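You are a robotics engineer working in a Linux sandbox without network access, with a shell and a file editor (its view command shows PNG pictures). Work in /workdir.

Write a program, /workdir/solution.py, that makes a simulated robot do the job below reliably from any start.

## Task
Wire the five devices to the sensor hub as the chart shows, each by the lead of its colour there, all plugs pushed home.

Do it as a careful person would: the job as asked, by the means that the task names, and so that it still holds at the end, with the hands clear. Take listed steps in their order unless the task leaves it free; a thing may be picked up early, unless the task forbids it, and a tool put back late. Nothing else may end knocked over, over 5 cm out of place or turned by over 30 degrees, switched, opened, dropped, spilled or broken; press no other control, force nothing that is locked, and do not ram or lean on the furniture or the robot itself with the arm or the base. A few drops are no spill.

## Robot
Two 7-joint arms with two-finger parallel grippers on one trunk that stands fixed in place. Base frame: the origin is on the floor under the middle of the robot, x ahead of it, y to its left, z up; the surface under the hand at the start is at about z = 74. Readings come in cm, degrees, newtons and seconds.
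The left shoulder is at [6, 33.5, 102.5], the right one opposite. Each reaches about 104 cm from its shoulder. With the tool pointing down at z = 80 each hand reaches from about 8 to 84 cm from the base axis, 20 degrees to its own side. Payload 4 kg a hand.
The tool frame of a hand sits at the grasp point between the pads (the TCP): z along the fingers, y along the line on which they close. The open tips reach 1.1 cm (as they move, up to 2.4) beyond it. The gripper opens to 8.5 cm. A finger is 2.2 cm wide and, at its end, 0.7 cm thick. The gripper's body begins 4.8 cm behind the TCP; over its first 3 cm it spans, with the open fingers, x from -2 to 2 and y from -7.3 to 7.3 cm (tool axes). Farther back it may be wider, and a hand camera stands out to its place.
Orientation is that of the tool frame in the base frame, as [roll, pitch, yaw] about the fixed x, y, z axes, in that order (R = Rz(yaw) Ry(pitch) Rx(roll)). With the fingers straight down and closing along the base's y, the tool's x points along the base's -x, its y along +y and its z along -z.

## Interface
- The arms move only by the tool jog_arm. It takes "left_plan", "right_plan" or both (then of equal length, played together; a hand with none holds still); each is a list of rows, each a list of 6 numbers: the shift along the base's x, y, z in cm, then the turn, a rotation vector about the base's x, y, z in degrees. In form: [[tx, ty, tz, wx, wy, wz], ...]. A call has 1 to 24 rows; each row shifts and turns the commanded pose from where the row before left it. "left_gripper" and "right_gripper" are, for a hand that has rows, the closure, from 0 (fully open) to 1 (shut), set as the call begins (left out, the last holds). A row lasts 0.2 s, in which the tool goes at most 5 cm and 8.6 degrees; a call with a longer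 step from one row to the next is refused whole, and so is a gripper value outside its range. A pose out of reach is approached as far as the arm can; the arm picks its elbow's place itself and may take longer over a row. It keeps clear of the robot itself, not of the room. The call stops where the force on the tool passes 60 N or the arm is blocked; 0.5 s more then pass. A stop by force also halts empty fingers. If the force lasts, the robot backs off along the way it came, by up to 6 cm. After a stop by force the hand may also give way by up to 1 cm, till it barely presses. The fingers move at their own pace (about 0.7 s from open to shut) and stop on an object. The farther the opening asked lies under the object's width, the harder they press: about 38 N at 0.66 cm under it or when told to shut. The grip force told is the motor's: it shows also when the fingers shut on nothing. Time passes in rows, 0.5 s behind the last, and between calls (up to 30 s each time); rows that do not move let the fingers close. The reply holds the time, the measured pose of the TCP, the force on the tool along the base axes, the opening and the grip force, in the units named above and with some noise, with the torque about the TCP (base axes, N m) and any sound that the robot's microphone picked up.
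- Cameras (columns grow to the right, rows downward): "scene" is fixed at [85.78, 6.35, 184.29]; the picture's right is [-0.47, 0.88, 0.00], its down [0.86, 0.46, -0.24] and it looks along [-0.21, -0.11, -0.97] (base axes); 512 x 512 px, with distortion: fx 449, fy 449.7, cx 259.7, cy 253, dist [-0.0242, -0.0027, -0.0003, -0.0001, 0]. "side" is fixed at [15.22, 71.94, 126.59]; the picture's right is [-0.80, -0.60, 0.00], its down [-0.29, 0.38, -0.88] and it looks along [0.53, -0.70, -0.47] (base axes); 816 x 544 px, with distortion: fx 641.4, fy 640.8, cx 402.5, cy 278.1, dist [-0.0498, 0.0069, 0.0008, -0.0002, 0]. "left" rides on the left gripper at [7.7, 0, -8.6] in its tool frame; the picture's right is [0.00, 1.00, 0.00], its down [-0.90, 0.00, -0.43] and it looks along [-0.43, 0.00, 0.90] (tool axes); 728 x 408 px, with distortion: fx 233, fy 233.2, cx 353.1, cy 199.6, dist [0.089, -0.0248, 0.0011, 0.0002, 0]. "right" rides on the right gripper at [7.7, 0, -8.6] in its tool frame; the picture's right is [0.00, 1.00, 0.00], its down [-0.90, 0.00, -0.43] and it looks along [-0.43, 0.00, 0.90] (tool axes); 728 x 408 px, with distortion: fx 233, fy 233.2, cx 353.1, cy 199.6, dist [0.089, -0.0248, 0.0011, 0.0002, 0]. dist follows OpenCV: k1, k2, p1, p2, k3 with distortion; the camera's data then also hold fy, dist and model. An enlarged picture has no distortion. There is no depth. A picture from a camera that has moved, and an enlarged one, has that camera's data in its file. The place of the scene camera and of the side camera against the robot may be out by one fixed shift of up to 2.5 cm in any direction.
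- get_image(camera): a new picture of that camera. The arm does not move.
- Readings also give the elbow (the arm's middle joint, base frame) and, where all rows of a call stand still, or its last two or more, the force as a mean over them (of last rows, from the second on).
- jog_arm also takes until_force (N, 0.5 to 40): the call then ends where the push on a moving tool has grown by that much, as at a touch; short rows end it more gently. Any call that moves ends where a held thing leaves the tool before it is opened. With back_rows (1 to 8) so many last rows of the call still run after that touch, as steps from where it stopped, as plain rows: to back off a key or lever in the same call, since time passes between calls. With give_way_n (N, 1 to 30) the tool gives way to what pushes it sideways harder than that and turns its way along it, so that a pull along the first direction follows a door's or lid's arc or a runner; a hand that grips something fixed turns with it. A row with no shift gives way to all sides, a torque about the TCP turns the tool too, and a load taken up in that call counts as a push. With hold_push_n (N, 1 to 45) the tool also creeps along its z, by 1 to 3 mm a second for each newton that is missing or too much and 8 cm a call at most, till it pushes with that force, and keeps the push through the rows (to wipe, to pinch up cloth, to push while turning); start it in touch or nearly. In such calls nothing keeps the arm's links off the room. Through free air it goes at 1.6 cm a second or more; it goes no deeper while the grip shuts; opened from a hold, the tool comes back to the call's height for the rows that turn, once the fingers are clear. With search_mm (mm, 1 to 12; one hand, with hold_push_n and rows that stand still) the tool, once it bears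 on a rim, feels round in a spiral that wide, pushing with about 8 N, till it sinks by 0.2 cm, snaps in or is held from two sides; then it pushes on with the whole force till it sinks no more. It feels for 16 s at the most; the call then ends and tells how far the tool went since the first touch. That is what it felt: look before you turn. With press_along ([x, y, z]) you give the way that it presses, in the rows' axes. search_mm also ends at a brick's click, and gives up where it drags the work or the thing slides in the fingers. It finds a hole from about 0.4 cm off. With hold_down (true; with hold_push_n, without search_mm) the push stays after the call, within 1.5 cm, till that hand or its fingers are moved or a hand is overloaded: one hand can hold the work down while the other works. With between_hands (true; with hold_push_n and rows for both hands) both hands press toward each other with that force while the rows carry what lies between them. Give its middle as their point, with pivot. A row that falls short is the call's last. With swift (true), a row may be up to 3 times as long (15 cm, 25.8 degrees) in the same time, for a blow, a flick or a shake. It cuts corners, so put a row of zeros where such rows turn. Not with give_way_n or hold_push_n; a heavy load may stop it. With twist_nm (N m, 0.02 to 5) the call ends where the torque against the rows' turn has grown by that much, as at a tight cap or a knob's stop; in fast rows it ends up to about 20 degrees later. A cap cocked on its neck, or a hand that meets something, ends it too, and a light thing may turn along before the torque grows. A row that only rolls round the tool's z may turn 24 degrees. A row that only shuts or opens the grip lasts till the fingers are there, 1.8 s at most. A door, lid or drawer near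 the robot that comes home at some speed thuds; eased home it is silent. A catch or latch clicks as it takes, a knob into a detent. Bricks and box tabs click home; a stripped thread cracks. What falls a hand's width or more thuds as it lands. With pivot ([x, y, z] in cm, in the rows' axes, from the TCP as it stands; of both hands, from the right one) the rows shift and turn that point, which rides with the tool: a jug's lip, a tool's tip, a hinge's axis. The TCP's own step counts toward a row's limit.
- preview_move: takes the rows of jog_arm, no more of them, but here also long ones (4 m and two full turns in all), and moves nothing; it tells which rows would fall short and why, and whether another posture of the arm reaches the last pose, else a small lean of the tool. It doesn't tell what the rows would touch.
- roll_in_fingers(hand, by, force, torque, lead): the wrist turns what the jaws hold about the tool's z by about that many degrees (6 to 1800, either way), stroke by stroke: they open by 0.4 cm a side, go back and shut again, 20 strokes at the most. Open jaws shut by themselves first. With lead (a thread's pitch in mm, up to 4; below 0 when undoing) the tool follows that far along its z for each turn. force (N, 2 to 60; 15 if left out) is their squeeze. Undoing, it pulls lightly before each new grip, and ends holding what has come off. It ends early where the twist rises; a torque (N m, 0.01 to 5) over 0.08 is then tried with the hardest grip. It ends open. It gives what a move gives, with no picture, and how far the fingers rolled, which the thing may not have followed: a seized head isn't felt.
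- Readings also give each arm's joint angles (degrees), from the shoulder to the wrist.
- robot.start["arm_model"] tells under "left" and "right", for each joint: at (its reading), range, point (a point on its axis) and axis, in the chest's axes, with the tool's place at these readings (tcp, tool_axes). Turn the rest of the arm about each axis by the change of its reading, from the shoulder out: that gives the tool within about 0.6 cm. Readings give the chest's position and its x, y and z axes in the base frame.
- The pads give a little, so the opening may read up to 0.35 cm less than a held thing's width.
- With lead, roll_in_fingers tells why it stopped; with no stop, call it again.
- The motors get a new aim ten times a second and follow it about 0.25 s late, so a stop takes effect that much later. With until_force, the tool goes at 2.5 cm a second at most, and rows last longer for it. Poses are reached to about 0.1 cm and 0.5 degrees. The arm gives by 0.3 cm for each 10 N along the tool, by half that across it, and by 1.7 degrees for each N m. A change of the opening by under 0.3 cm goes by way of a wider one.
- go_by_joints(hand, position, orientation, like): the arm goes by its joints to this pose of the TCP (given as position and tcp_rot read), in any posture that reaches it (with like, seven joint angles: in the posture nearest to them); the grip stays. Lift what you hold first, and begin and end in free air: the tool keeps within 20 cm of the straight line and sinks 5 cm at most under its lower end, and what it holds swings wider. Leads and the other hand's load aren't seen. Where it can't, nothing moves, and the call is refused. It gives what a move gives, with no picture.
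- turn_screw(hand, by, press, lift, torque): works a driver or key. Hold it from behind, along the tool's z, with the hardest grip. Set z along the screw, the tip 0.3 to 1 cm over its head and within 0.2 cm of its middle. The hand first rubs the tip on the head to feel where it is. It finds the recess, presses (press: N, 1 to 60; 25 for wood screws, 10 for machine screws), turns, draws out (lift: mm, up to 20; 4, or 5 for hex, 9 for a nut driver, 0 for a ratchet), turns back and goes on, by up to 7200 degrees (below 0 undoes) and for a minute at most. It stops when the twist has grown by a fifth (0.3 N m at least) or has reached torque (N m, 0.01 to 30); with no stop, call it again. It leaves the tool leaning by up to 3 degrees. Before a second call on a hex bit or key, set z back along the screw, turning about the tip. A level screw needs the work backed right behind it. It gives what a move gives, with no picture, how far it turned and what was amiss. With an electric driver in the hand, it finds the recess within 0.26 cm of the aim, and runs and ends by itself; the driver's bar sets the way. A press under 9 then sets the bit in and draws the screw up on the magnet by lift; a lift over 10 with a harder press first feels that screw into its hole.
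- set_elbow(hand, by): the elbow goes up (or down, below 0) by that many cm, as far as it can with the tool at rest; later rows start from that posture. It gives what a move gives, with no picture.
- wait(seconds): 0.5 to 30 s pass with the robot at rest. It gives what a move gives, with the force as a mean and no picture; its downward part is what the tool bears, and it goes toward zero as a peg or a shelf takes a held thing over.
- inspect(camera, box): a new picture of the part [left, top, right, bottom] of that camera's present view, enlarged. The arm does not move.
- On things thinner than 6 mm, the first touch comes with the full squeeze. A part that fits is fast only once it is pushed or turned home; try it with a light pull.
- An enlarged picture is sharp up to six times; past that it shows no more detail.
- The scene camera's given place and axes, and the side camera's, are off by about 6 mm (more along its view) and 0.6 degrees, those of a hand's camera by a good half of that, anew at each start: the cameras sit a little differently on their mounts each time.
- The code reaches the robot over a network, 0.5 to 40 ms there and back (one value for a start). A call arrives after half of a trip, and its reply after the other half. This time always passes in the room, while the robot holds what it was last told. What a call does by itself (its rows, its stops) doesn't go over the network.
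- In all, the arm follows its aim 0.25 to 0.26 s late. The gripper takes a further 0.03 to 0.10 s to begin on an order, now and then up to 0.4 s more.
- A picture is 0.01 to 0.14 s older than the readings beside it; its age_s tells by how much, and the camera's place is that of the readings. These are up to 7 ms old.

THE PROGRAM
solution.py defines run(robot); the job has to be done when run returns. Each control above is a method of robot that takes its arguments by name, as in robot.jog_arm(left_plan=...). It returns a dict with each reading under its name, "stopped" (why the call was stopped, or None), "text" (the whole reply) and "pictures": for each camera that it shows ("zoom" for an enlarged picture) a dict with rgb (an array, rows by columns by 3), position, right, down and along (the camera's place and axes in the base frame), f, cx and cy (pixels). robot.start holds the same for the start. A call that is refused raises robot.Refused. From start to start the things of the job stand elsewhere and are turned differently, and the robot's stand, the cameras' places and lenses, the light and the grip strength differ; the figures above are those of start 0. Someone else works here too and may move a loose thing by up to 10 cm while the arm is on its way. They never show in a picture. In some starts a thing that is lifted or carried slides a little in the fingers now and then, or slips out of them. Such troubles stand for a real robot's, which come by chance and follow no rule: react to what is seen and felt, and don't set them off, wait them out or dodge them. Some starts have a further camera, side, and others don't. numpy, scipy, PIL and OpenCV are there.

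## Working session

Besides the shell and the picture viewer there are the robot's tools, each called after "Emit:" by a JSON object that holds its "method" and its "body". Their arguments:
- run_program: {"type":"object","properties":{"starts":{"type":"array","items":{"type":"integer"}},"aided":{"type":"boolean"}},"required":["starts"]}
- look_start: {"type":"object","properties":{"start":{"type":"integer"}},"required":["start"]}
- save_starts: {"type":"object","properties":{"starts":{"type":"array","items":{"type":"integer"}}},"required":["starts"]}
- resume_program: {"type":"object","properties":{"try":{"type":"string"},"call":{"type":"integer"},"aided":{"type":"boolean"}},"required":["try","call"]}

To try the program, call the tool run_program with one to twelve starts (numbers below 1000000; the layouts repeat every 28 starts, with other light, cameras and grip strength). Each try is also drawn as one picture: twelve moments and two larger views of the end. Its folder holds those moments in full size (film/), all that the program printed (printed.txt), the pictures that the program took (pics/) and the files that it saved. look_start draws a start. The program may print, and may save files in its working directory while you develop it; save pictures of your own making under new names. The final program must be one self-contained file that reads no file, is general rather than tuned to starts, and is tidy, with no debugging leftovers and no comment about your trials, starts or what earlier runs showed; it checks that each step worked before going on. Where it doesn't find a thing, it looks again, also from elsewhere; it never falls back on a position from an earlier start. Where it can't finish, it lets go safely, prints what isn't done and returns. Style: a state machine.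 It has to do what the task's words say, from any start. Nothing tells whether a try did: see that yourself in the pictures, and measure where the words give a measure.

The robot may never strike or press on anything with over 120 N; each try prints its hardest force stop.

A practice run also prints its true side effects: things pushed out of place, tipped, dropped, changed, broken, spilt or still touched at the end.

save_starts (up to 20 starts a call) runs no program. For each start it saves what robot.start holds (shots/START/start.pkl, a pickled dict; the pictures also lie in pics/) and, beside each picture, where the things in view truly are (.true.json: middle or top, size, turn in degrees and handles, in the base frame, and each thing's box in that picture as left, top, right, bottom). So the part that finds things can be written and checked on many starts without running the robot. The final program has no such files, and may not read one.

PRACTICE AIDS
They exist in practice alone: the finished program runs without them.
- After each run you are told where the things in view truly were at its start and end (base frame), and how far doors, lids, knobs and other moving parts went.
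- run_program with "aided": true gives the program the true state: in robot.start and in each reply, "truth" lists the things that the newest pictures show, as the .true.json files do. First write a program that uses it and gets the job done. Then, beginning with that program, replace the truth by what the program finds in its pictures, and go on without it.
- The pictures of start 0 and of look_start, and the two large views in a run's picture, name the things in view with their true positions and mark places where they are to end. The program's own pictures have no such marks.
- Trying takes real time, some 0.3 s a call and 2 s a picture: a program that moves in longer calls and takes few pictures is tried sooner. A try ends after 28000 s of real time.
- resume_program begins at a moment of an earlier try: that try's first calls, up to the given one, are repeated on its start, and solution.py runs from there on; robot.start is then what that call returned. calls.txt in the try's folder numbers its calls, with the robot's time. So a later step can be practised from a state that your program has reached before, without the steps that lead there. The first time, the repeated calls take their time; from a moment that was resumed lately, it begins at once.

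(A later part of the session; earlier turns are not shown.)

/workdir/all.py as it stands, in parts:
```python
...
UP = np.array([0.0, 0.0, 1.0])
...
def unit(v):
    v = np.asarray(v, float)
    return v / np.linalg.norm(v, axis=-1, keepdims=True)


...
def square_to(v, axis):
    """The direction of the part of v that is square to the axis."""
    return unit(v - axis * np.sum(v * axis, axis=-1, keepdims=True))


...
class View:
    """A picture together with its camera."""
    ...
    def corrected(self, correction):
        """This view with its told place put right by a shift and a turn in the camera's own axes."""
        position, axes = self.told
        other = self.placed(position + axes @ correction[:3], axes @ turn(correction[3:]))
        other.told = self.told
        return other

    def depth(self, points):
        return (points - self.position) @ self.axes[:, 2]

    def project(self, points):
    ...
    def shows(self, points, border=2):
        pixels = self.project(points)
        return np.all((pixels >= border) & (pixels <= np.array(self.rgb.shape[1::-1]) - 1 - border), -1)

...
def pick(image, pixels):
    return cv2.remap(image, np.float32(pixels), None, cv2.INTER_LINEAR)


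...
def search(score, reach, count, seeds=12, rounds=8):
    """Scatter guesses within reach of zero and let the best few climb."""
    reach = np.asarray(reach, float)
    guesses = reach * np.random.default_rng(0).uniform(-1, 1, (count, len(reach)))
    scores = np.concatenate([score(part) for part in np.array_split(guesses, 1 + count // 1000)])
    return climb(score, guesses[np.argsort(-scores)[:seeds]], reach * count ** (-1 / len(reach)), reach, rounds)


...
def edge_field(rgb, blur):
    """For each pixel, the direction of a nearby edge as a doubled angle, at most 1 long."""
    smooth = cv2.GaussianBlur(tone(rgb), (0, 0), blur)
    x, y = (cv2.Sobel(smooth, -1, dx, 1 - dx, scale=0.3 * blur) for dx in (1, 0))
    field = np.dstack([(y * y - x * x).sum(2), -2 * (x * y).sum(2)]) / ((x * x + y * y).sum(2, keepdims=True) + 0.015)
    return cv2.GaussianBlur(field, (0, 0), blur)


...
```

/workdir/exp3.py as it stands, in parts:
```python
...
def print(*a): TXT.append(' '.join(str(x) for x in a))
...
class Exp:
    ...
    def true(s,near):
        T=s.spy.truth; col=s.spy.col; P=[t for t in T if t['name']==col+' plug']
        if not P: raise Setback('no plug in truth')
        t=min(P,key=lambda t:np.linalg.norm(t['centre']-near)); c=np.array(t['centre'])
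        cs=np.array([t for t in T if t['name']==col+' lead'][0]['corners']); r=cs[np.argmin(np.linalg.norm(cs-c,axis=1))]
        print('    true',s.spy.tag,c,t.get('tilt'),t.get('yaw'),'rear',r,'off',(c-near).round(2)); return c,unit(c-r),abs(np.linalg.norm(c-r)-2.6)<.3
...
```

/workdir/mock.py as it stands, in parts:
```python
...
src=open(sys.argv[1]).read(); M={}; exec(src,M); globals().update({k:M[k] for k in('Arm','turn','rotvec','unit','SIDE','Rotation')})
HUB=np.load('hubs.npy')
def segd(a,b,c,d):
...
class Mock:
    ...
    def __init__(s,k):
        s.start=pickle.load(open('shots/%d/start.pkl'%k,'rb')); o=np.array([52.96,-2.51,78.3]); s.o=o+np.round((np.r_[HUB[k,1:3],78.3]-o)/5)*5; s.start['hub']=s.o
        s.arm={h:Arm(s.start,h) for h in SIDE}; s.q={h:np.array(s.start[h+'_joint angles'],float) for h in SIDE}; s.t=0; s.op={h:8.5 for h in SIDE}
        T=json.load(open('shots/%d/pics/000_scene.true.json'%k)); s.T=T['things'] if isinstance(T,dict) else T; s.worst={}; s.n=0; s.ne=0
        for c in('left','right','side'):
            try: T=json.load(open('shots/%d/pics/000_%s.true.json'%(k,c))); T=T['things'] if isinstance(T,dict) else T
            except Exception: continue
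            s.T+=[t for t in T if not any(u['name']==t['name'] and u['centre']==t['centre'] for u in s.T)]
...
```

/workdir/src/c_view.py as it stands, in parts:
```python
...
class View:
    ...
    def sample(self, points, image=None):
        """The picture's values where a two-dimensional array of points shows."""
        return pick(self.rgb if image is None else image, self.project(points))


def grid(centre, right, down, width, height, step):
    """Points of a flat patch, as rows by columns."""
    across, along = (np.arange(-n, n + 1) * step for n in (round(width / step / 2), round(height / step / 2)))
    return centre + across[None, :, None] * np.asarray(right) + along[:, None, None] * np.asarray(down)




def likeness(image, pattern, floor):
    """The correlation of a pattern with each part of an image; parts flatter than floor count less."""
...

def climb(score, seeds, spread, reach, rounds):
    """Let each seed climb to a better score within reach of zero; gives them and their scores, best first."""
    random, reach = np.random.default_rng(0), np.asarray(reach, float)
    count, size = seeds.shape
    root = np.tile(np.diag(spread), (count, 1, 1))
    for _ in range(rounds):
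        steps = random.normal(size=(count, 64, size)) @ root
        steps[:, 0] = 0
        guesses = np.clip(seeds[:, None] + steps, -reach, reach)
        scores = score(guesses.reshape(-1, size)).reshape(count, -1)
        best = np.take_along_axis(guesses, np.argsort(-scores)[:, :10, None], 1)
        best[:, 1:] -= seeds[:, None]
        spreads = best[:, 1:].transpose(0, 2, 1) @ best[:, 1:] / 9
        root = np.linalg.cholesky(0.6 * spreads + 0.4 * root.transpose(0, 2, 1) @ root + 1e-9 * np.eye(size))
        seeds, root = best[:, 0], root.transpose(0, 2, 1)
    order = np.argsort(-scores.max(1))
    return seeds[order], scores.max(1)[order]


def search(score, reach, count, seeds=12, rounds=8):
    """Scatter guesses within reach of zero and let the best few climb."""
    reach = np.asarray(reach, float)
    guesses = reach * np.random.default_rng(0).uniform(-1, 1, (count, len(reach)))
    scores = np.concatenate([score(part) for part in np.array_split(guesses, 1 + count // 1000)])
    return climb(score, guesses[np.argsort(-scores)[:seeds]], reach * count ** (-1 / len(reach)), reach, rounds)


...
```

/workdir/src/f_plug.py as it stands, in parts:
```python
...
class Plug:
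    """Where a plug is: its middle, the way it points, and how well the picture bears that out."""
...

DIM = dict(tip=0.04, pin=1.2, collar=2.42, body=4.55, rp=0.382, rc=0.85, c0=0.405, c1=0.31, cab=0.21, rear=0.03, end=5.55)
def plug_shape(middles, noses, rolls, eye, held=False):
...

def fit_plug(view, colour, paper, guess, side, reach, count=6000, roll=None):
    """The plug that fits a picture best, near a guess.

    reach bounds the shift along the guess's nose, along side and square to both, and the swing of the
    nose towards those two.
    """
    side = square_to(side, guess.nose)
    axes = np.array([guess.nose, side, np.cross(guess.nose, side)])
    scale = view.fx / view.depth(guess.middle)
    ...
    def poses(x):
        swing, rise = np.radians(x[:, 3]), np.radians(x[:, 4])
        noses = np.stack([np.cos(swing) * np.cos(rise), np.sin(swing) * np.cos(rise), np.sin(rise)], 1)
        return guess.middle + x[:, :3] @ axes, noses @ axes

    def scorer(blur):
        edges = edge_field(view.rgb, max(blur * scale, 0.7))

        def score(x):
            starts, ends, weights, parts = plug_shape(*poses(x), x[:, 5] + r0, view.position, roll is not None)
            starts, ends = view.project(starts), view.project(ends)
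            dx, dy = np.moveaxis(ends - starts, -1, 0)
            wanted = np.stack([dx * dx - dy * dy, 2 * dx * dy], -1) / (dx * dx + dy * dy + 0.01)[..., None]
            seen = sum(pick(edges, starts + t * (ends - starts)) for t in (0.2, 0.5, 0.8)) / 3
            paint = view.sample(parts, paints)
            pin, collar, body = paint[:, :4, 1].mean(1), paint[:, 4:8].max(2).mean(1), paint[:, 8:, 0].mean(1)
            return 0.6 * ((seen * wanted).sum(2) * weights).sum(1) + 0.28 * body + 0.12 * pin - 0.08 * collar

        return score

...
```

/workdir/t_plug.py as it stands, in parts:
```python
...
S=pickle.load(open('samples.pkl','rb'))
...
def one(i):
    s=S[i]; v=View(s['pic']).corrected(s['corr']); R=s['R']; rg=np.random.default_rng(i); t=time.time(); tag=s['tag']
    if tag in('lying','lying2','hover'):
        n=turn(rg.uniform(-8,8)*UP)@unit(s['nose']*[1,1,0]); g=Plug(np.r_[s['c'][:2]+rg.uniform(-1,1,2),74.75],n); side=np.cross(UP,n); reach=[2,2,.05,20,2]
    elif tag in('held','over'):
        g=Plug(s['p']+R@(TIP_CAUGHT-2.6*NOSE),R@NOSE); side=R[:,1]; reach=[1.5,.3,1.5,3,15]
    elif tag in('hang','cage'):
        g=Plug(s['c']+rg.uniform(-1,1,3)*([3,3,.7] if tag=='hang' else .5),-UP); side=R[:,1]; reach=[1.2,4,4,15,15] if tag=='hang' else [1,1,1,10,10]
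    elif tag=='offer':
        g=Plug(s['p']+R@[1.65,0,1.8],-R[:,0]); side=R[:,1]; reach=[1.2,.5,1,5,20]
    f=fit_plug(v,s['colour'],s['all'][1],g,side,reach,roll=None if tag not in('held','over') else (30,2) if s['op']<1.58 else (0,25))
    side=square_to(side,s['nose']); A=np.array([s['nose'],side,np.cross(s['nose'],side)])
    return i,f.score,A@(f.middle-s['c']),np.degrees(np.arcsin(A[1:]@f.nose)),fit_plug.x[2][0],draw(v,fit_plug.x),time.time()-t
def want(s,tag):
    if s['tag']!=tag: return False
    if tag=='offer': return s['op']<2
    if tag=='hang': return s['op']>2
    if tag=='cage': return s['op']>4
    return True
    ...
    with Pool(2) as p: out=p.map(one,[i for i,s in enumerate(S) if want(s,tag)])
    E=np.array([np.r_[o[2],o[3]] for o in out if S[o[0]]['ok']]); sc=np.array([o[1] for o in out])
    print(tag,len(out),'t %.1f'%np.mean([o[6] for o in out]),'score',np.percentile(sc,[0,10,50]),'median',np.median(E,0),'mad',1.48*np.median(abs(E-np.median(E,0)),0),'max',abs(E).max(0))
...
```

View /workdir/v/a.png

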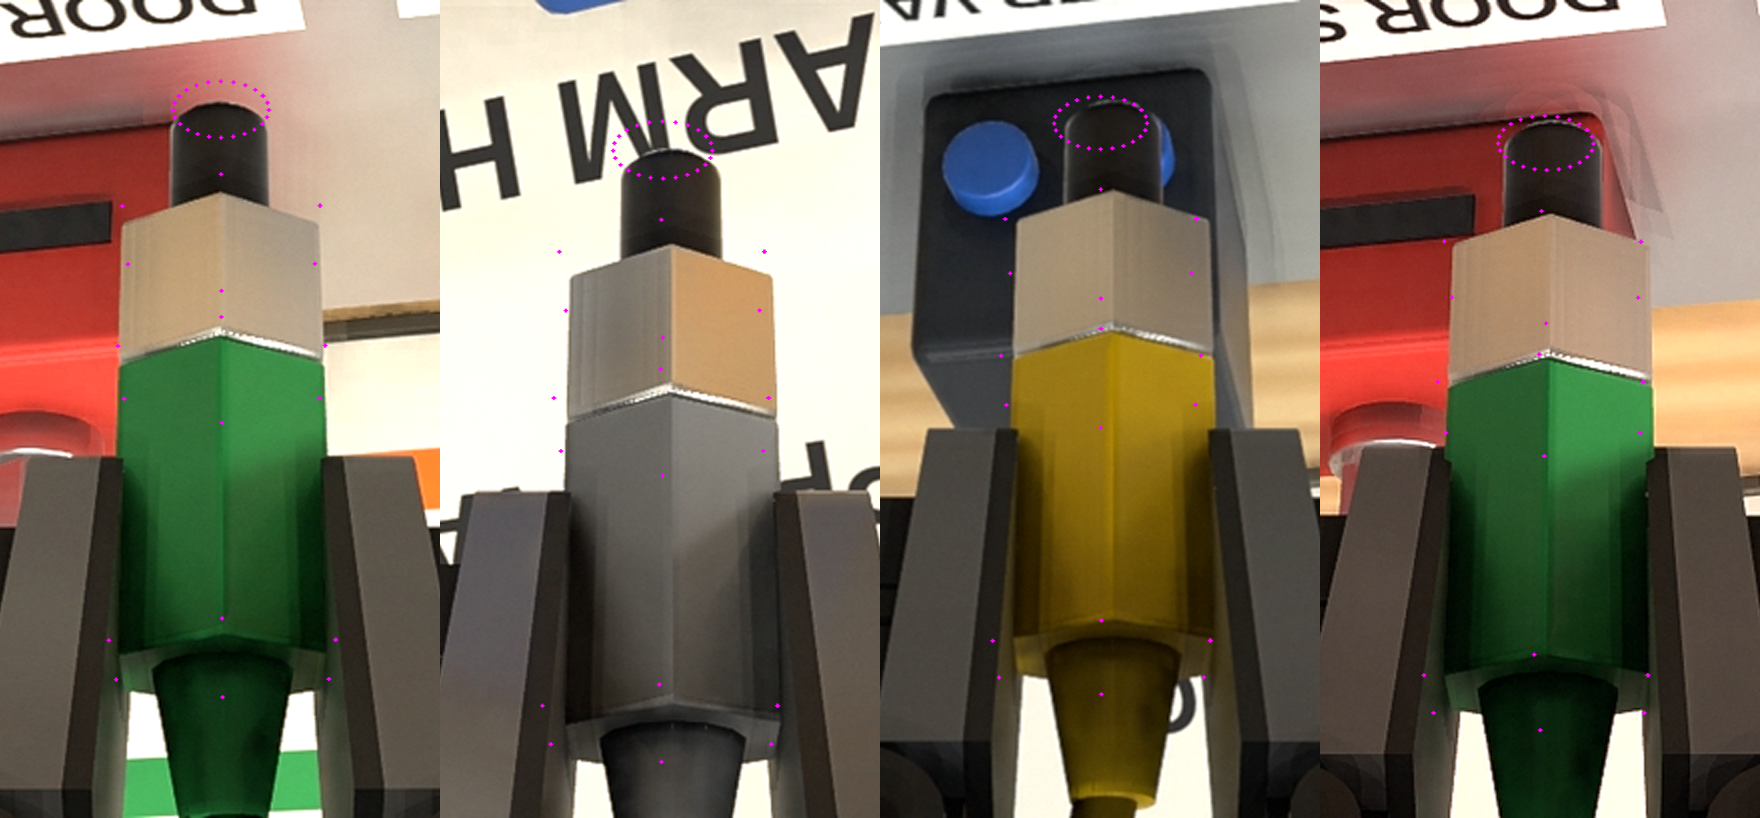

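```bash
cd /workdir && cat t_dim.py; python3 - <<'E'
import re
s=open('src/f_plug.py').read()
a=s.index('DIM = dict'); b=s.index('def fit_plug')
new='''DIM = dict(tip=0.04, pin=1.2, collar=2.42, body=4.58, rp=0.39, rc=0.855, rr=0.79, c0=0.47, c1=0.33, end=5.58)
def plug_shape(middles, noses, rolls, eye):
    """For many plugs: the lines that they show to the eye, the lines' weights, and points on their parts."""
    D = DIM; PIN_END, COLLAR_END, BODY_END, PIN_RADIUS, CORNER_RADIUS, REAR_RADIUS = (D[k] for k in ('pin','collar','body','rp','rc','rr'))
    toward = square_to(eye - middles, noses)
    side, slant = np.cross(noses, toward), (noses * unit(middles - eye)).sum(-1)
    front, zero = np.sign(slant), 0 * rolls
    first, last = (rolls + 27) % 60 - 27, (rolls - 147) % 60 + 147
    corners = [first, first + 60, np.minimum(first + 120, last), last]
    lines, weights = [], []

    def add(weight, start, end):
        lines.append((start, end))
        weights.append(weight + zero)

    for a, b in ((10, 63), (63, 117), (117, 170)):
        add(0.6, (D['tip'], PIN_RADIUS, front * a), (D['tip'], PIN_RADIUS, front * b))
    for a, b in zip(corners, corners[1:]):
        share = np.cos(np.radians(a)) - np.cos(np.radians(b))
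        add(1.0 * share, (PIN_END, CORNER_RADIUS, front * a), (PIN_END, CORNER_RADIUS, front * b))
        add(1.3 * share, (COLLAR_END, CORNER_RADIUS, a), (COLLAR_END, CORNER_RADIUS, b))
        add(1.0 * share, (BODY_END, REAR_RADIUS, a), (BODY_END, REAR_RADIUS, b))
    hidden = 0.7 * np.clip(slant / np.sqrt(1.01 - slant ** 2), 0, 1.2)
    for angle in (0, 180):
        add(1.0, (0.15, PIN_RADIUS, angle), (PIN_END - hidden, PIN_RADIUS, angle))
        add(0.8, (5.0, 0.6 * D['c0'] + 0.4 * D['c1'], angle), (D['end'], D['c1'], angle))
    waist = (COLLAR_END + BODY_END) / 2, (CORNER_RADIUS + REAR_RADIUS) / 2
    outline = [(PIN_END, CORNER_RADIUS), (COLLAR_END, CORNER_RADIUS), waist, (BODY_END, REAR_RADIUS)]
    for angle in (first, last):
        for a, b in zip(outline, outline[1:]):
            add(0.9, (*a, angle), (*b, angle))
    for angle in corners[1:3]:
        add(0.6 * np.sin(np.radians(angle)) ** 4, (*outline[0], angle), (*outline[1], angle))
    parts = ([(back, PIN_RADIUS, angle) for back in (0.3, 0.6) for angle in (55, 125)]
             + [(back, 0.78, angle) for back in (1.5, 2.1) for angle in (70, 110)]
             + [(back, 0.75, angle) for back in (2.7, 3.45, 4.2) for angle in (45, 90, 135)]
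             + [(5.2, 0.35, 90)])

    def place(spots):
        back, radius, angle = (np.stack([v + zero for v in values], 1)[..., None] for values in zip(*spots))
        angle = np.radians(angle)
        return (middles[:, None] + (PLUG_END / 2 - back) * noses[:, None]
                + radius * (np.cos(angle) * side[:, None] + np.sin(angle) * toward[:, None]))

    starts, ends = zip(*lines)
    return place(starts), place(ends), np.stack(weights, 1) / sum(weights)[:, None], place(parts)


'''
s=s[:a]+new+s[b:]
s=s.replace("view.position, roll is not None)","view.position)")
open('src/f_plug.py','w').write(s)
E
python3 t_plug.py held over
```

```text
from data import *
from t_plug import S,want
from scipy.optimize import minimize
sel=[s for s in S if s['ok'] and s['k']!=16 and any(want(s,t) for t in('lying2','offer','cage','seated'))][::2]
Q=[]
for s in sel:
    v=View(s['pic']).corrected(s['corr']); n=s['nose']; c=s['c'].copy()
    if s['tag']=='lying2': n=unit(n*[1,1,0]); c[2]=74.75
    if s['tag']=='seated': n=-UP
    side=unit(np.cross(n,v.position-c)); ray=unit(c-v.position)
    Q.append([v,edge_field(v.rgb,.025*v.fx/v.depth(c)),c,n,side,np.cross(ray,side),np.zeros(4),s['tag']])
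def sc(q,x):
    v,E,c,n,side,up=q[:6]
    a,b,w,_=plug_shape(c+x[:,:1]*side+x[:,1:2]*up,unit(n+np.radians(x[:,2:3])*side),x[:,3],v.position); a,b=v.project(a),v.project(b)
    dx,dy=np.moveaxis(b-a,-1,0); wd=np.stack([dx*dx-dy*dy,2*dx*dy],-1)/(dx*dx+dy*dy+.01)[...,None]
    return (((sum(pick(E,a+t*(b-a)) for t in(.2,.5,.8))/3)*wd).sum(2)*w).sum(1)
D=M['DIM']
for it in range(4):
    for q in Q:
        x,s=search(lambda x:sc(q,x),[.3,.3,4,30],3000,seeds=4) if it==0 else climb(lambda x:sc(q,x),q[6][None],[.02,.02,.3,3],[1,1,9,90],6); q[6]=x[0]
    for k in D:
        if k in('pin','end'): continue
        ds=np.linspace(-.12,.12,13)*(1 if k in('tip','collar','body','rear') else .4); d0=D[k]; r=[]
        for d in ds: D[k]=d0+d; r.append(np.mean([sc(q,q[6][None])[0] for q in Q]))
        D[k]=round(d0+ds[np.argmax(r)],3)
    print(max(r),D)
held 41 t 0.9 score [0.47 0.57 0.62] median [ 0.18  0.09  0.28 -0.08 -2.55] mad [0.25 0.06 0.26 1.64 2.82] max [0.86 0.22 1.35 2.32 8.83]
    12 56 yellow True 0.56 [0.71 0.1  1.35] [ 0.01 -7.46] roll 0 op 1.73
    4 55 yellow True 0.60 [ 0.67 -0.03  1.27] [ 2.15 -7.97] roll -2 op 1.70
    0 302 orange True 0.57 [0.62 0.11 1.19] [-1.26 -7.95] roll 4 op 1.73
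    22 67 yellow True 0.63 [0.66 0.06 1.12] [ 0.87 -7.58] roll 32 op 1.49
over 41 t 0.9 score [0.45 0.52 0.58] median [ 0.2   0.09  0.25  0.22 -2.25] mad [0.32 0.1  0.43 1.1  4.68] max [ 1.08  0.25  1.44  2.84 14.95]
    0 69 yellow True 0.56 [ 0.87 -0.01  1.44] [ 2.29 -9.21] roll 32 op 1.48
    0 57 yellow True 0.52 [0.66 0.18 1.41] [-2.84 -7.64] roll 1 op 1.72
    27 73 yellow True 0.60 [ 1.08 -0.03  1.32] [ 1.21 -5.9 ] roll 32 op 1.48
    4 117 green True 0.57 [0.65 0.   1.34] [ 1.68 -7.02] roll 30 op 1.55
```

View /workdir/v/held.png

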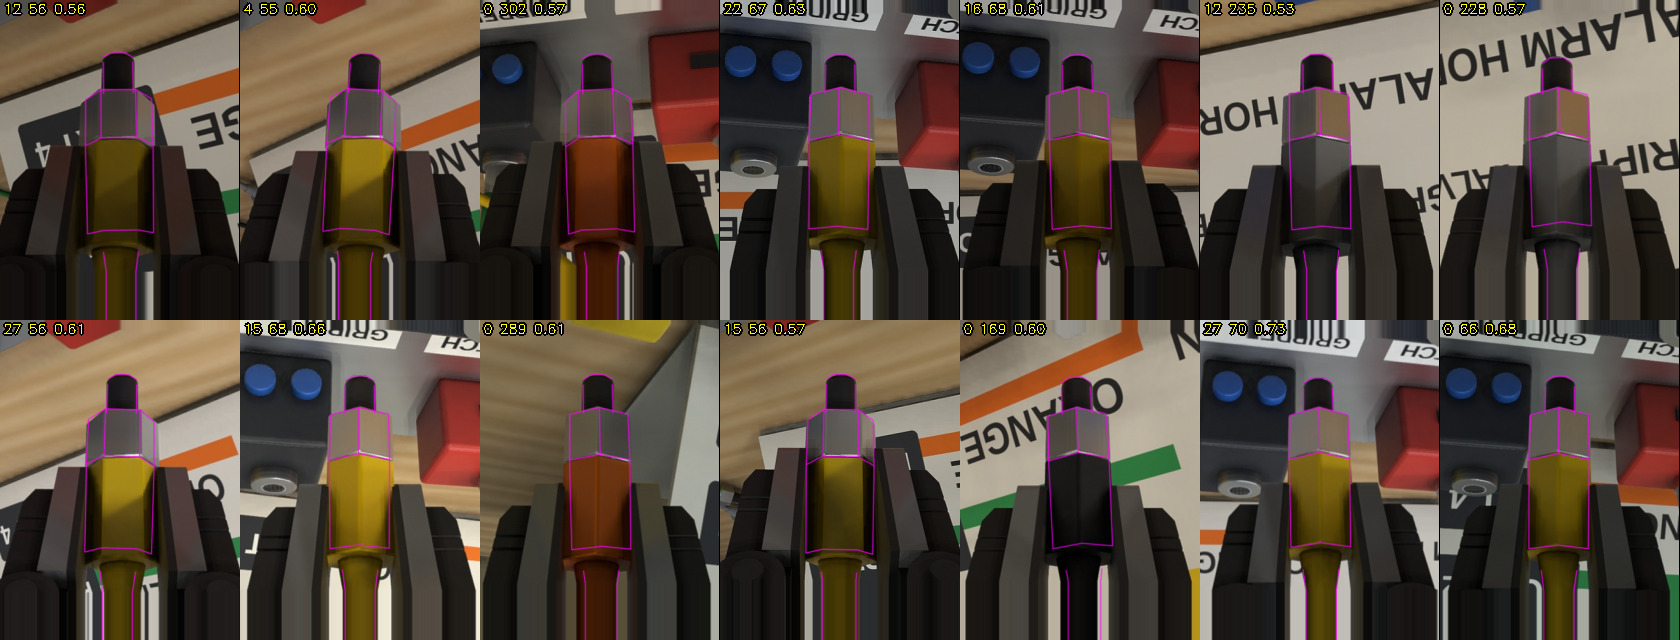

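```bash
cd /workdir && cat > t.py <<'E'
from data import *
from t_plug import S,want
from multiprocessing import Pool
def one(s):
    v=View(s['pic']).corrected(s['corr']); R=s['R']; c=s['c']; scale=v.fx/v.depth(c)
    n=-UP if s['t']['tilt']<2 else s['nose']
    side=square_to(R[:,1],n); ray=unit(c-v.position); up=unit(np.cross(ray,side)); pit=np.cross(n,side)
    out=[]
    for blur in (.03,.015):
      E=edge_field(v.rgb,max(.7,blur*scale))
      def sc(x):
        a,b,w,_=plug_shape(c+x[:,:1]*side+x[:,1:2]*up+x[:,2:3]*ray,unit(n+np.radians(x[:,3:4])*side+np.radians(x[:,4:5])*pit),x[:,5],v.position); ok=v.shows((a+b)/2); a,b=v.project(a),v.project(b)
        dx,dy=np.moveaxis(b-a,-1,0); wd=np.stack([dx*dx-dy*dy,2*dx*dy],-1)/(dx*dx+dy*dy+.01)[...,None]
        return (((sum(pick(E,a+t*(b-a)) for t in(.1,.3,.5,.7,.9))/5)*wd).sum(2)*w).sum(1)
      x,q=search(sc,[.3,.3,1.5,3,12,30],20000,seeds=16,rounds=25)
      out.append(np.r_[x[0],q[0]])
    return np.concatenate(out)
H=[s for s in S if s['tag']=='held' and s['t']['tilt']<2]
with Pool(2) as p: O=np.array(p.map(one,H))
for s,o in zip(H,O): print(s['k'],s['n'],s['col'][:4],s['op'],o)
print(np.median(O,0),O.std(0))
E
time python3 t.py
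```

```text
0 54 yell 1.72 [ 0.16  0.12  0.39  0.9  -1.93  0.29  0.67  0.15  0.15  0.21  0.95 -1.5  -1.05  0.66]
0 66 yell 1.48 [  0.04  -0.01   0.25   0.36  -3.09 -27.51   0.7    0.04   0.     0.01   0.36  -0.99 -25.83   0.69]
0 111 gree 1.53 [ 0.04 -0.07  0.14  0.59 -0.68 29.58  0.57  0.02 -0.04 -0.07  0.54  0.98 28.07  0.57]
0 124 gree 1.47 [-0.01  0.1   0.26 -0.26 -1.64 28.75  0.72 -0.02  0.1   0.29 -0.25 -1.49 23.87  0.72]
0 169 blac 1.47 [  0.12   0.06   0.11  -0.37  -0.47 -29.51   0.65   0.11   0.06   0.1   -0.22  -0.63  29.55   0.66]
0 228 grey 1.48 [  0.08   0.15  -0.    -0.34   1.61 -29.33   0.58   0.08   0.14   0.04  -0.21   1.34 -29.86   0.6 ]
0 289 oran 1.48 [  0.02   0.05  -0.02   0.24  -0.27  28.9    0.62   0.03   0.05  -0.05   0.29   0.12 -29.97   0.61]
0 302 oran 1.73 [ 0.05  0.02  0.13  0.16 -1.19  0.34  0.61  0.05  0.02  0.17  0.12 -1.45  0.63  0.62]
1 68 yell 1.48 [ 0.08 -0.02  0.1  -0.01 -2.07 27.66  0.7   0.08 -0.02  0.05  0.16 -1.   28.77  0.69]
1 113 gree 1.52 [  0.08   0.03   0.15   0.2   -1.35 -28.44   0.75   0.08   0.03   0.11   0.11  -1.09 -28.77   0.76]
1 125 gree 1.47 [  0.06   0.     0.09  -0.21  -0.86 -29.71   0.7    0.07  -0.01   0.09  -0.21  -0.8  -28.53   0.71]
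1 171 blac 1.45 [  0.06  -0.01   0.04  -0.79  -0.15 -28.51   0.72   0.07  -0.01   0.01  -0.79   0.46 -28.12   0.72]
1 183 blac 1.62 [  0.07  -0.01   0.07   0.31  -1.82 -15.98   0.69   0.07  -0.01   0.04   0.35  -1.39 -16.51   0.65]
4 55 yell 1.7 [ 0.08  0.03  0.07  0.17 -2.12  1.84  0.65  0.08  0.03  0.06  0.21 -1.76 -0.01  0.66]
4 67 yell 1.47 [  0.16   0.07  -0.02   0.19  -2.   -29.09   0.68   0.17   0.07   0.02   0.17  -1.76 -25.47   0.67]
12 69 yell 1.49 [ 0.05  0.06  0.12  0.2  -1.15 28.72  0.68  0.04  0.06  0.16  0.04 -1.19 24.17  0.67]
12 115 gree 1.59 [  0.04   0.04   0.02   0.22  -1.46 -23.68   0.64   0.04   0.04   0.04   0.19  -1.63 -24.06   0.65]
12 176 blac 1.47 [  0.04  -0.1    0.08  -0.7   -1.19 -28.39   0.66   0.04  -0.08  -0.12  -0.75   0.34 -28.39   0.67]
12 235 grey 1.51 [  0.03  -0.08   0.16  -0.11  -1.61 -24.4    0.61   0.02  -0.05  -0.17  -0.11   1.12 -27.88   0.63]
12 249 grey 1.62 [  0.05   0.02   0.16   0.45  -1.89 -20.36   0.62   0.05   0.02   0.14   0.45  -1.46 -21.92   0.61]
12 295 oran 1.52 [ 0.04  0.03  0.24  0.12 -2.22 29.1   0.72  0.03  0.03  0.23  0.09 -2.14 25.39  0.7 ]
12 308 oran 1.75 [-0.05 -0.09  0.1   0.3  -2.07  1.92  0.67 -0.04 -0.09  0.09  0.21 -1.58  2.18  0.65]
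15 68 yell 1.49 [ -0.03  -0.03  -0.02   0.34   0.46 -29.93   0.68  -0.03  -0.03  -0.07   0.36   1.12  29.94   0.68]
16 56 yell 1.71 [ 0.12 -0.15  0.07 -0.23 -2.33 -1.13  0.68  0.12 -0.14  0.01 -0.18 -1.67 -1.    0.68]
16 68 yell 1.49 [ 0.16 -0.27  0.05 -0.11 -1.11 29.26  0.64  0.16 -0.27  0.01 -0.04 -0.26 29.11  0.62]
16 115 gree 1.63 [  0.21  -0.25   0.18  -0.12  -2.07 -15.11   0.64   0.2   -0.25   0.16  -0.01  -1.92 -13.55   0.63]
22 54 yell 1.73 [ 0.05  0.02  0.14  0.41 -1.41 -5.63  0.62  0.05  0.02  0.18  0.53 -1.78 -4.91  0.64]
22 67 yell 1.49 [ 0.07 -0.04  0.2   0.05 -2.77 29.2   0.66  0.06 -0.04  0.17  0.17 -2.23 24.48  0.66]
27 56 yell 1.72 [ 0.   -0.05  0.17 -0.21 -2.49 -1.69  0.68 -0.   -0.04  0.09 -0.14 -1.74 -1.    0.69]
27 70 yell 1.48 [ 0.04 -0.29  0.18  0.06 -1.54 28.29  0.73  0.04 -0.28  0.13  0.12 -0.71 28.42  0.72]
[ 0.05 -0.    0.12  0.14 -1.57 -3.66  0.67  0.05 -0.    0.07  0.12 -1.29 -1.03  0.66] [ 0.06  0.11  0.09  0.35  0.96 23.63  0.04  0.06  0.1   0.1   0.35  1.04 23.08  0.04]
real	0m47.963s
user	1m27.283s
sys	0m1.794s
```

```bash
cd /workdir && python3 - <<'E'
s=open('src/c_view.py').read()
s=s.replace('''def climb(score, seeds, spread, reach, rounds):
    """Let each seed climb to a better score within reach of zero; gives them and their scores, best first."""
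    random, reach = np.random.default_rng(0), np.asarray(reach, float)
    count, size = seeds.shape
    root = np.tile(np.diag(spread), (count, 1, 1))
''','''def climb(score, seeds, strides, reach, rounds):
    """Let each seed climb to a better score within reach of zero; gives them and their scores, best first."""
    random, reach = np.random.default_rng(0), np.asarray(reach, float)
    count, size = seeds.shape
    root = np.tile(strides, (count, 1, 1))
''')
s=s.replace("reach * count ** (-1 / len(reach)), reach, rounds)","np.diag(reach) * count ** (-1 / len(reach)), reach, rounds)")
s=s.replace("np.asarray(down)\n\n\n\n\n","np.asarray(down)\n\n\n")
open('src/c_view.py','w').write(s)
s=open('src/f_plug.py').read()
b=s.index('    def scorer(blur):')
s=s[:b]+'''    def scorer(blur, painted):
        edges = edge_field(view.rgb, max(blur * scale, 0.7))

        def score(x):
            starts, ends, weights, parts = plug_shape(*poses(x), x[:, 5], view.position)
            starts, ends = view.project(starts), view.project(ends)
            dx, dy = np.moveaxis(ends - starts, -1, 0)
            wanted = np.stack([dx * dx - dy * dy, 2 * dx * dy], -1) / (dx * dx + dy * dy + 0.01)[..., None]
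            seen = sum(pick(edges, starts + t * (ends - starts)) for t in (0.15, 0.38, 0.62, 0.85)) / 4
            paint = view.sample(parts, paints)
            pin, collar, body = paint[:, :4, 1].mean(1), paint[:, 4:8].max(2).mean(1), paint[:, 8:, 0].mean(1)
            return ((1 - painted) * ((seen * wanted).sum(2) * weights).sum(1)
                    + painted * (0.7 * body + 0.3 * pin - 0.2 * collar))

        return score

    strides = np.diag([*np.minimum(reach, [0.06, 0.06, 0.06, 3, 3]), 12])
    strides[:3, :3] += 0.3 * axes @ unit(guess.middle - view.position) * np.minimum(1, min(reach[:3]))
    x, _ = search(scorer(0.12, 0.4), [*reach, 30], count)
    x, _ = climb(scorer(0.05, 0.15), x[:8], strides, [*reach, 90], 12)
    x, _ = climb(scorer(0.025, 0), x[:3], strides / 2, [*reach, 90], 16)
    if DEBUG: fit_plug.x=(*poses(x[:1]),x[:1,5])
    middles, noses = poses(x[:1])
    return Plug(middles[0], noses[0], scorer(0.03, 0.4)(x[:1])[0])
'''
s=s.replace(", count=6000, roll=None)",", count=6000)")
open('src/f_plug.py','w').write(s)
s=open('t_plug.py').read()
s=s.replace(",roll=None if tag not in('held','over') else (30,2) if s['op']<1.58 else (0,25))",")")
s=s.replace("    side=square_to(side,s['nose']); A=","    if tag in('held','over','seated') and s['t']['tilt']<2: s['nose']=-UP\n    side=square_to(side,s['nose']); A=")
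s=s.replace("if S[o[0]]['ok']]","if S[o[0]]['ok'] or S[o[0]]['t'].get('tilt')==0]")
s=s.replace("    elif tag=='offer':","    elif tag=='seated':\n        g=Plug(s['c']+rg.uniform(-1,1,3)*[.1,.1,.5],-UP); side=R[:,1]; reach=[1.5,.3,.3,4,4]\n    elif tag=='offer':")
open('t_plug.py','w').write(s)
E
time python3 t_plug.py held over lying lying2 offer cage hang seated
```

```text
held 41 t 1.2 score [0.49 0.56 0.64] median [ 0.02  0.07  0.08  0.2  -1.19] mad [0.09 0.05 0.14 0.51 1.13] max [0.35 0.2  0.34 1.62 3.44]
    16 68 yellow True 0.66 [0.35 0.17 0.07] [-0.13 -1.62] roll 30 op 1.49
    0 54 yellow True 0.65 [-0.    0.15  0.34] [ 0.99 -1.7 ] roll -0 op 1.72
    16 56 yellow True 0.69 [0.24 0.11 0.14] [-0.15 -2.78] roll 0 op 1.71
    12 308 orange True 0.60 [ 0.18 -0.05  0.16] [ 0.3  -2.84] roll 2 op 1.75
over 41 t 1.1 score [0.45 0.52 0.59] median [ 0.07  0.08  0.1   0.01 -0.07] mad [0.16 0.06 0.23 0.34 2.2 ] max [ 0.67  0.22  1.37  1.4  15.5 ]
    0 231 grey False 0.54 [0.67 0.12 1.37] [ 0.02 -3.35] roll 9 op 1.48
    16 71 yellow True 0.62 [0.45 0.21 0.15] [ -0.39 -15.  ] roll 23 op 1.49
    4 70 yellow True 0.63 [0.23 0.17 0.3 ] [ -0.08 -15.5 ] roll 32 op 1.47
    16 59 yellow True 0.54 [0.33 0.22 0.28] [ -0.74 -13.23] roll 1 op 1.71
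lying 25 t 1.1 score [0.65 0.66 0.7 ] median [ 0.01  0.04  0.04 -0.71 -0.11] mad [0.07 0.09 0.05 0.65 0.53] max [0.27 0.18 0.1  1.74 2.5 ]
    27 89 green True 0.74 [-0.27  0.04 -0.07] [-0.14 -1.52] roll 7 op 3.20
    16 86 green True 0.68 [-0.2   0.16  0.06] [-1.07  0.02] roll 7 op 3.19
    0 261 orange True 0.66 [-0.12  0.1   0.05] [-1.34 -0.93] roll -10 op 3.20
    12 88 green True 0.77 [0.04 0.05 0.1 ] [0.08 2.22] roll 8 op 3.17
lying2 25 t 1.2 score [0.63 0.64 0.72] median [ 0.    0.04  0.05 -0.68 -0.49] mad [0.08 0.09 0.04 0.67 0.39] max [0.31 0.26 0.1  1.7  2.24]
    27 91 green True 0.75 [-0.31  0.02 -0.06] [-0.3  -1.59] roll -0 op 3.20
    16 88 green True 0.69 [-0.21  0.17  0.01] [-1.01 -0.45] roll 2 op 3.19
    16 31 yellow True 0.71 [-0.05  0.26  0.09] [-0.32 -0.29] roll 0 op 3.16
    12 90 green True 0.73 [0.06 0.06 0.1 ] [0.15 2.24] roll 0 op 3.17
offer 22 t 1.1 score [0.63 0.65 0.73] median [ 0.17  0.04 -0.29  0.42  2.8 ] mad [0.1  0.08 0.15 0.76 1.46] max [0.5  0.25 0.53 1.62 4.7 ]
    12 97 green True 0.71 [ 0.5   0.03 -0.47] [0.71 4.05] roll 2 op 1.73
    16 38 yellow True 0.73 [ 0.15  0.24 -0.53] [-0.12  4.57] roll -1 op 1.71
    4 37 yellow True 0.70 [ 0.23 -0.02 -0.51] [0.73 3.53] roll -1 op 1.73
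    27 38 yellow True 0.76 [ 0.1   0.16 -0.39] [1.12 4.44] roll -1 op 1.72
cage 22 t 1.2 score [0.7  0.72 0.75] median [-0.01  0.06  0.11  0.14 -0.33] mad [0.08 0.05 0.06 0.79 1.15] max [0.27 0.4  0.23 2.17 2.61]
    1 50 yellow True 0.70 [-0.19 -0.4   0.13] [-2.17  2.31] roll 3 op 5.04
    22 107 green True 0.79 [0.15 0.1  0.23] [ 0.71 -1.98] roll -16 op 5.07
    16 109 green True 0.79 [ 0.27  0.22 -0.07] [ 0.27 -0.57] roll -16 op 4.97
    16 51 yellow True 0.75 [ 0.1   0.23 -0.06] [1.03 0.17] roll -0 op 4.95
hang 22 t 1.2 score [0.53 0.58 0.76] median [-0.01  0.08  0.09  0.42 -0.34] mad [0.12 0.06 0.22 0.56 1.66] max [0.14 0.29 0.43 2.01 4.4 ]
    0 281 orange True 0.65 [0.12 0.05 0.43] [ 0.58 -2.79] roll 16 op 6.07
    1 221 grey True 0.71 [-0.09  0.01 -0.27] [0.48 4.4 ] roll 27 op 6.03
    12 108 green True 0.81 [0.04 0.08 0.36] [-2.01 -0.22] roll 31 op 6.06
    0 47 yellow True 0.77 [0.07 0.04 0.34] [ 0.72 -1.59] roll 12 op 6.04
seated 38 t 1.1 score [0.49 0.55 0.6 ] median [-0.02  0.05 -0.07  0.08  1.11] mad [0.11 0.06 0.15 0.46 1.82] max [0.25 0.22 0.29 2.24 4.  ]
    27 64 yellow True 0.59 [-0.13 -0.   -0.21] [0.32 4.  ] roll 0 op 2.60
    16 75 yellow True 0.58 [ 0.25  0.22 -0.06] [-0.12 -2.39] roll 36 op 2.59
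    12 316 orange True 0.63 [ 0.09  0.01 -0.2 ] [0.44 3.37] roll 2 op 2.56
    12 256 grey True 0.60 [-0.15  0.09 -0.29] [-0.06 -1.59] roll -26 op 2.56
real	2m28.672s
user	4m14.301s
sys	0m18.945s
```

```bash
cd /workdir && python3 - <<'E'
s=open('t_plug.py').read()
s=s.replace("def want(s,tag):\n","def want(s,tag):\n    if tag=='offerB': return s['tag']=='offer' and s['op']>2\n    if tag=='cageB': return s['tag']=='cage' and s['op']<4\n")
s=s.replace("    elif tag in('hang','cage'):","    elif (tag=='offer' and s['op']>2) or (tag=='cage' and s['op']<4):\n        g=Plug(s['c']+rg.uniform(-.6,.6,3),R@NOSE); side=R[:,1]; reach=[1,1,1,10,10]\n    elif tag in('hang','cage'):")
open('t_plug.py','w').write(s)
E
python3 t_plug.py offerB cageB offer; python3 -c "
import cv2,numpy as np
cv2.imwrite('v/a.png',np.vstack([cv2.imread('v/%s.png'%t)[:320] for t in('offerB','cageB','offer')]))"
```

```text
offerB 22 t 1.2 score [0.43 0.5  0.56] median [ 0.17  0.03  0.09 -0.17 -3.57] mad [0.18 0.08 0.19 2.23 2.28] max [0.42 0.23 0.46 2.66 9.49]
    0 271 orange True 0.53 [0.41 0.1  0.44] [ 0.72 -9.49] roll -22 op 3.98
    15 39 yellow True 0.61 [ 0.42 -0.02  0.42] [-0.11 -4.78] roll 39 op 4.05
    12 158 black True 0.50 [0.28 0.04 0.28] [-0.81 -6.22] roll 23 op 3.96
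    1 96 green True 0.55 [ 0.25 -0.01  0.46] [-1.53 -3.1 ] roll 20 op 4.06
cageB 22 t 1.2 score [0.46 0.49 0.58] median [ 0.06  0.02  0.03  0.16 -2.91] mad [0.13 0.06 0.16 2.15 4.52] max [0.34 0.22 0.34 3.12 9.42]
    22 98 green True 0.57 [0.27 0.08 0.34] [-2.31 -9.42] roll 20 op 2.97
    0 97 green True 0.60 [ 0.11 -0.03  0.21] [-2.09 -9.09] roll 21 op 2.95
    16 42 yellow True 0.61 [0.34 0.22 0.11] [ 1.21 -6.35] roll 39 op 3.00
    4 99 green True 0.56 [0.17 0.03 0.26] [ 0.48 -8.05] roll 21 op 2.96
offer 22 t 1.2 score [0.63 0.65 0.73] median [ 0.17  0.04 -0.29  0.42  2.8 ] mad [0.1  0.08 0.15 0.76 1.46] max [0.5  0.25 0.53 1.62 4.7 ]
    12 97 green True 0.71 [ 0.5   0.03 -0.47] [0.71 4.05] roll 2 op 1.73
    16 38 yellow True 0.73 [ 0.15  0.24 -0.53] [-0.12  4.57] roll -1 op 1.71
    4 37 yellow True 0.70 [ 0.23 -0.02 -0.51] [0.73 3.53] roll -1 op 1.73
    27 38 yellow True 0.76 [ 0.1   0.16 -0.39] [1.12 4.44] roll -1 op 1.72
```

View /workdir/v/a.png

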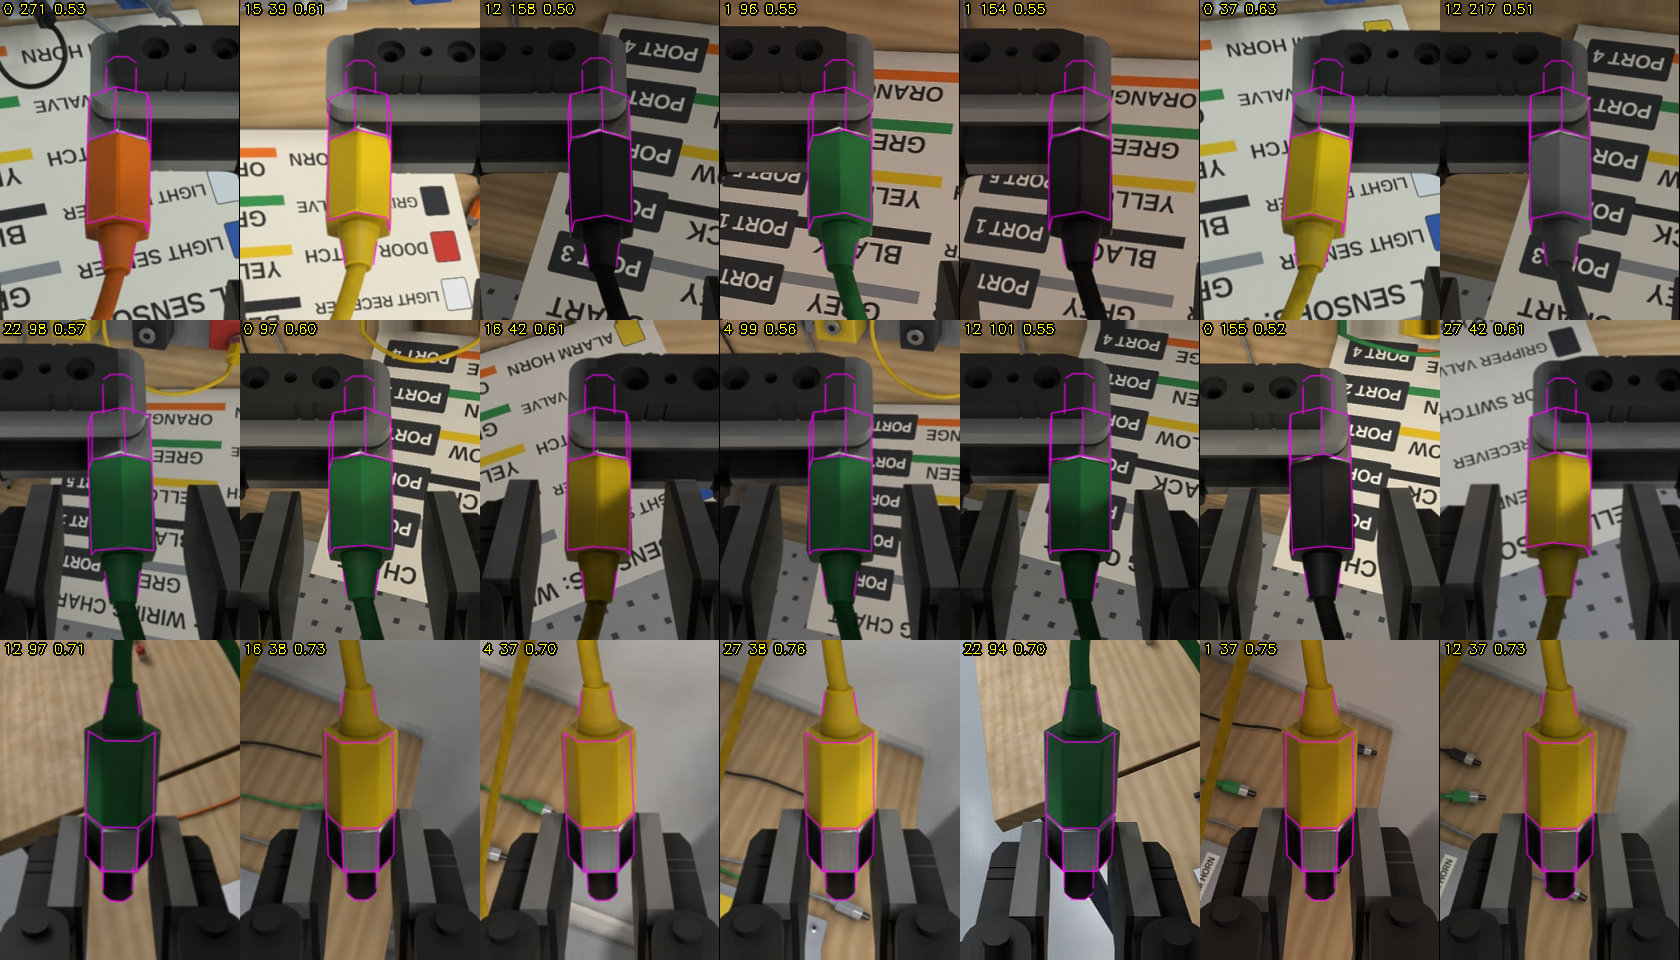

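```bash
cd /workdir && cat > t.py <<'E'
from data import *
import json
HUB=np.load('hubs.npy'); o0=np.array([52.96,-2.51,78.3])
im=np.full((4*330,7*260,3),255,np.uint8); COL=dict(grey=(120,120,120),black=(0,0,0),yellow=(220,190,0),green=(0,150,0),orange=(255,110,0))
for k in range(28):
    o=o0+np.round((np.r_[HUB[k,1:3],78.3]-o0)/5)*5; A=[]
    for c in('scene','left','right','side'):
        try: T=json.load(open('shots/%d/pics/000_%s.true.json'%(k,c))); T=T['things'] if isinstance(T,dict) else T
        except Exception: continue
        A+=[t for t in T if not any(u['name']==t['name'] and u['centre']==t['centre'] for u in A)]
    px=lambda p:(int((k%7)*260+130-(p[1]-o[1])*2.1),int((k//7)*330+260-(p[0]-o[0])*4.2))
    cv2.rectangle(im,px(o+[-4.3,26,0]),px(o+[13.5,-26,0]),(180,180,220),1); cv2.putText(im,'%d (%.0f,%.0f)'%(k,o[0],o[1]),((k%7)*260+5,(k//7)*330+20),0,.5,(0,0,0))
    P=[]
    for col in COL:
        L=[t for t in A if t['name']==col+' lead']
        if not L: continue
        cs=np.array(L[0]['corners']); cv2.polylines(im,[np.array([px(p) for p in cs])],False,COL[col],1)
        for t in A:
            if t['name']==col+' plug':
                c=np.array(t['centre']); r=cs[np.argmin(np.linalg.norm(cs-c,axis=1))]; n=unit(c-r); P.append((col,c,n)); cv2.line(im,px(c+2.8*n),px(c-2.8*n),COL[col],3)
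    out=[]
    for col in COL:
        Q=[p for p in P if p[0]==col]
        if not Q: continue
        _,c,n=min(Q,key=lambda p:p[1][0]); s=np.cross(UP,n); F=np.array([c+(1.65+a)*n+b*s for a in(-1.1,0,1.1) for b in(-2.3,-1.6,1.6,2.3)])
        l=F-o; plate=np.maximum(np.maximum(-4.3-l[:,0],l[:,0]-13.5),abs(l[:,1])-26).min()
        oth=min(np.linalg.norm((F[:,None]-(p[1]+np.linspace(-1.8,1.6,6)[:,None]*p[2]))[...,:2],axis=2).min() for p in P if p[1] is not c)-.85
        if plate<.5 or oth<.5 or c[2]>74.9: out.append('%s plate %.1f other %.1f z %.1f'%(col,plate,oth,c[2]))
    print(k,len(P),out)
cv2.imwrite('v/a.png',im[...,::-1])
E
python3 t.py
```

```text
0 10 []
1 10 []
2 10 ['yellow plate -0.2 other 9.8 z 74.7']
3 10 ['grey plate -0.2 other 3.5 z 74.8']
4 10 ['grey plate 0.4 other 5.9 z 74.7']
5 10 ['grey plate -0.6 other 3.8 z 74.7']
6 10 []
7 10 []
8 10 ['yellow plate -1.6 other 4.2 z 74.7']
9 10 ['orange plate 7.7 other 0.4 z 74.7']
10 10 ['yellow plate 0.1 other 4.3 z 74.7']
11 10 ['grey plate -0.6 other 4.5 z 74.7', 'yellow plate -0.4 other 5.0 z 74.7']
12 10 []
13 10 ['grey plate 0.1 other 5.5 z 74.7', 'orange plate 4.4 other 0.4 z 74.7']
14 10 []
15 10 ['grey plate -8.4 other 13.5 z 75.5']
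16 10 []
17 10 []
18 10 []
19 10 ['yellow plate 0.1 other 4.4 z 74.7']
20 10 []
21 10 ['grey plate -0.1 other 3.5 z 74.7', 'yellow plate -0.1 other 8.5 z 74.7']
22 10 []
23 10 ['yellow plate -0.8 other 5.6 z 74.7']
24 10 ['orange plate -1.2 other 2.3 z 74.7']
25 10 []
26 10 []
27 10 ['green plate -1.3 other 5.1 z 74.8']
```

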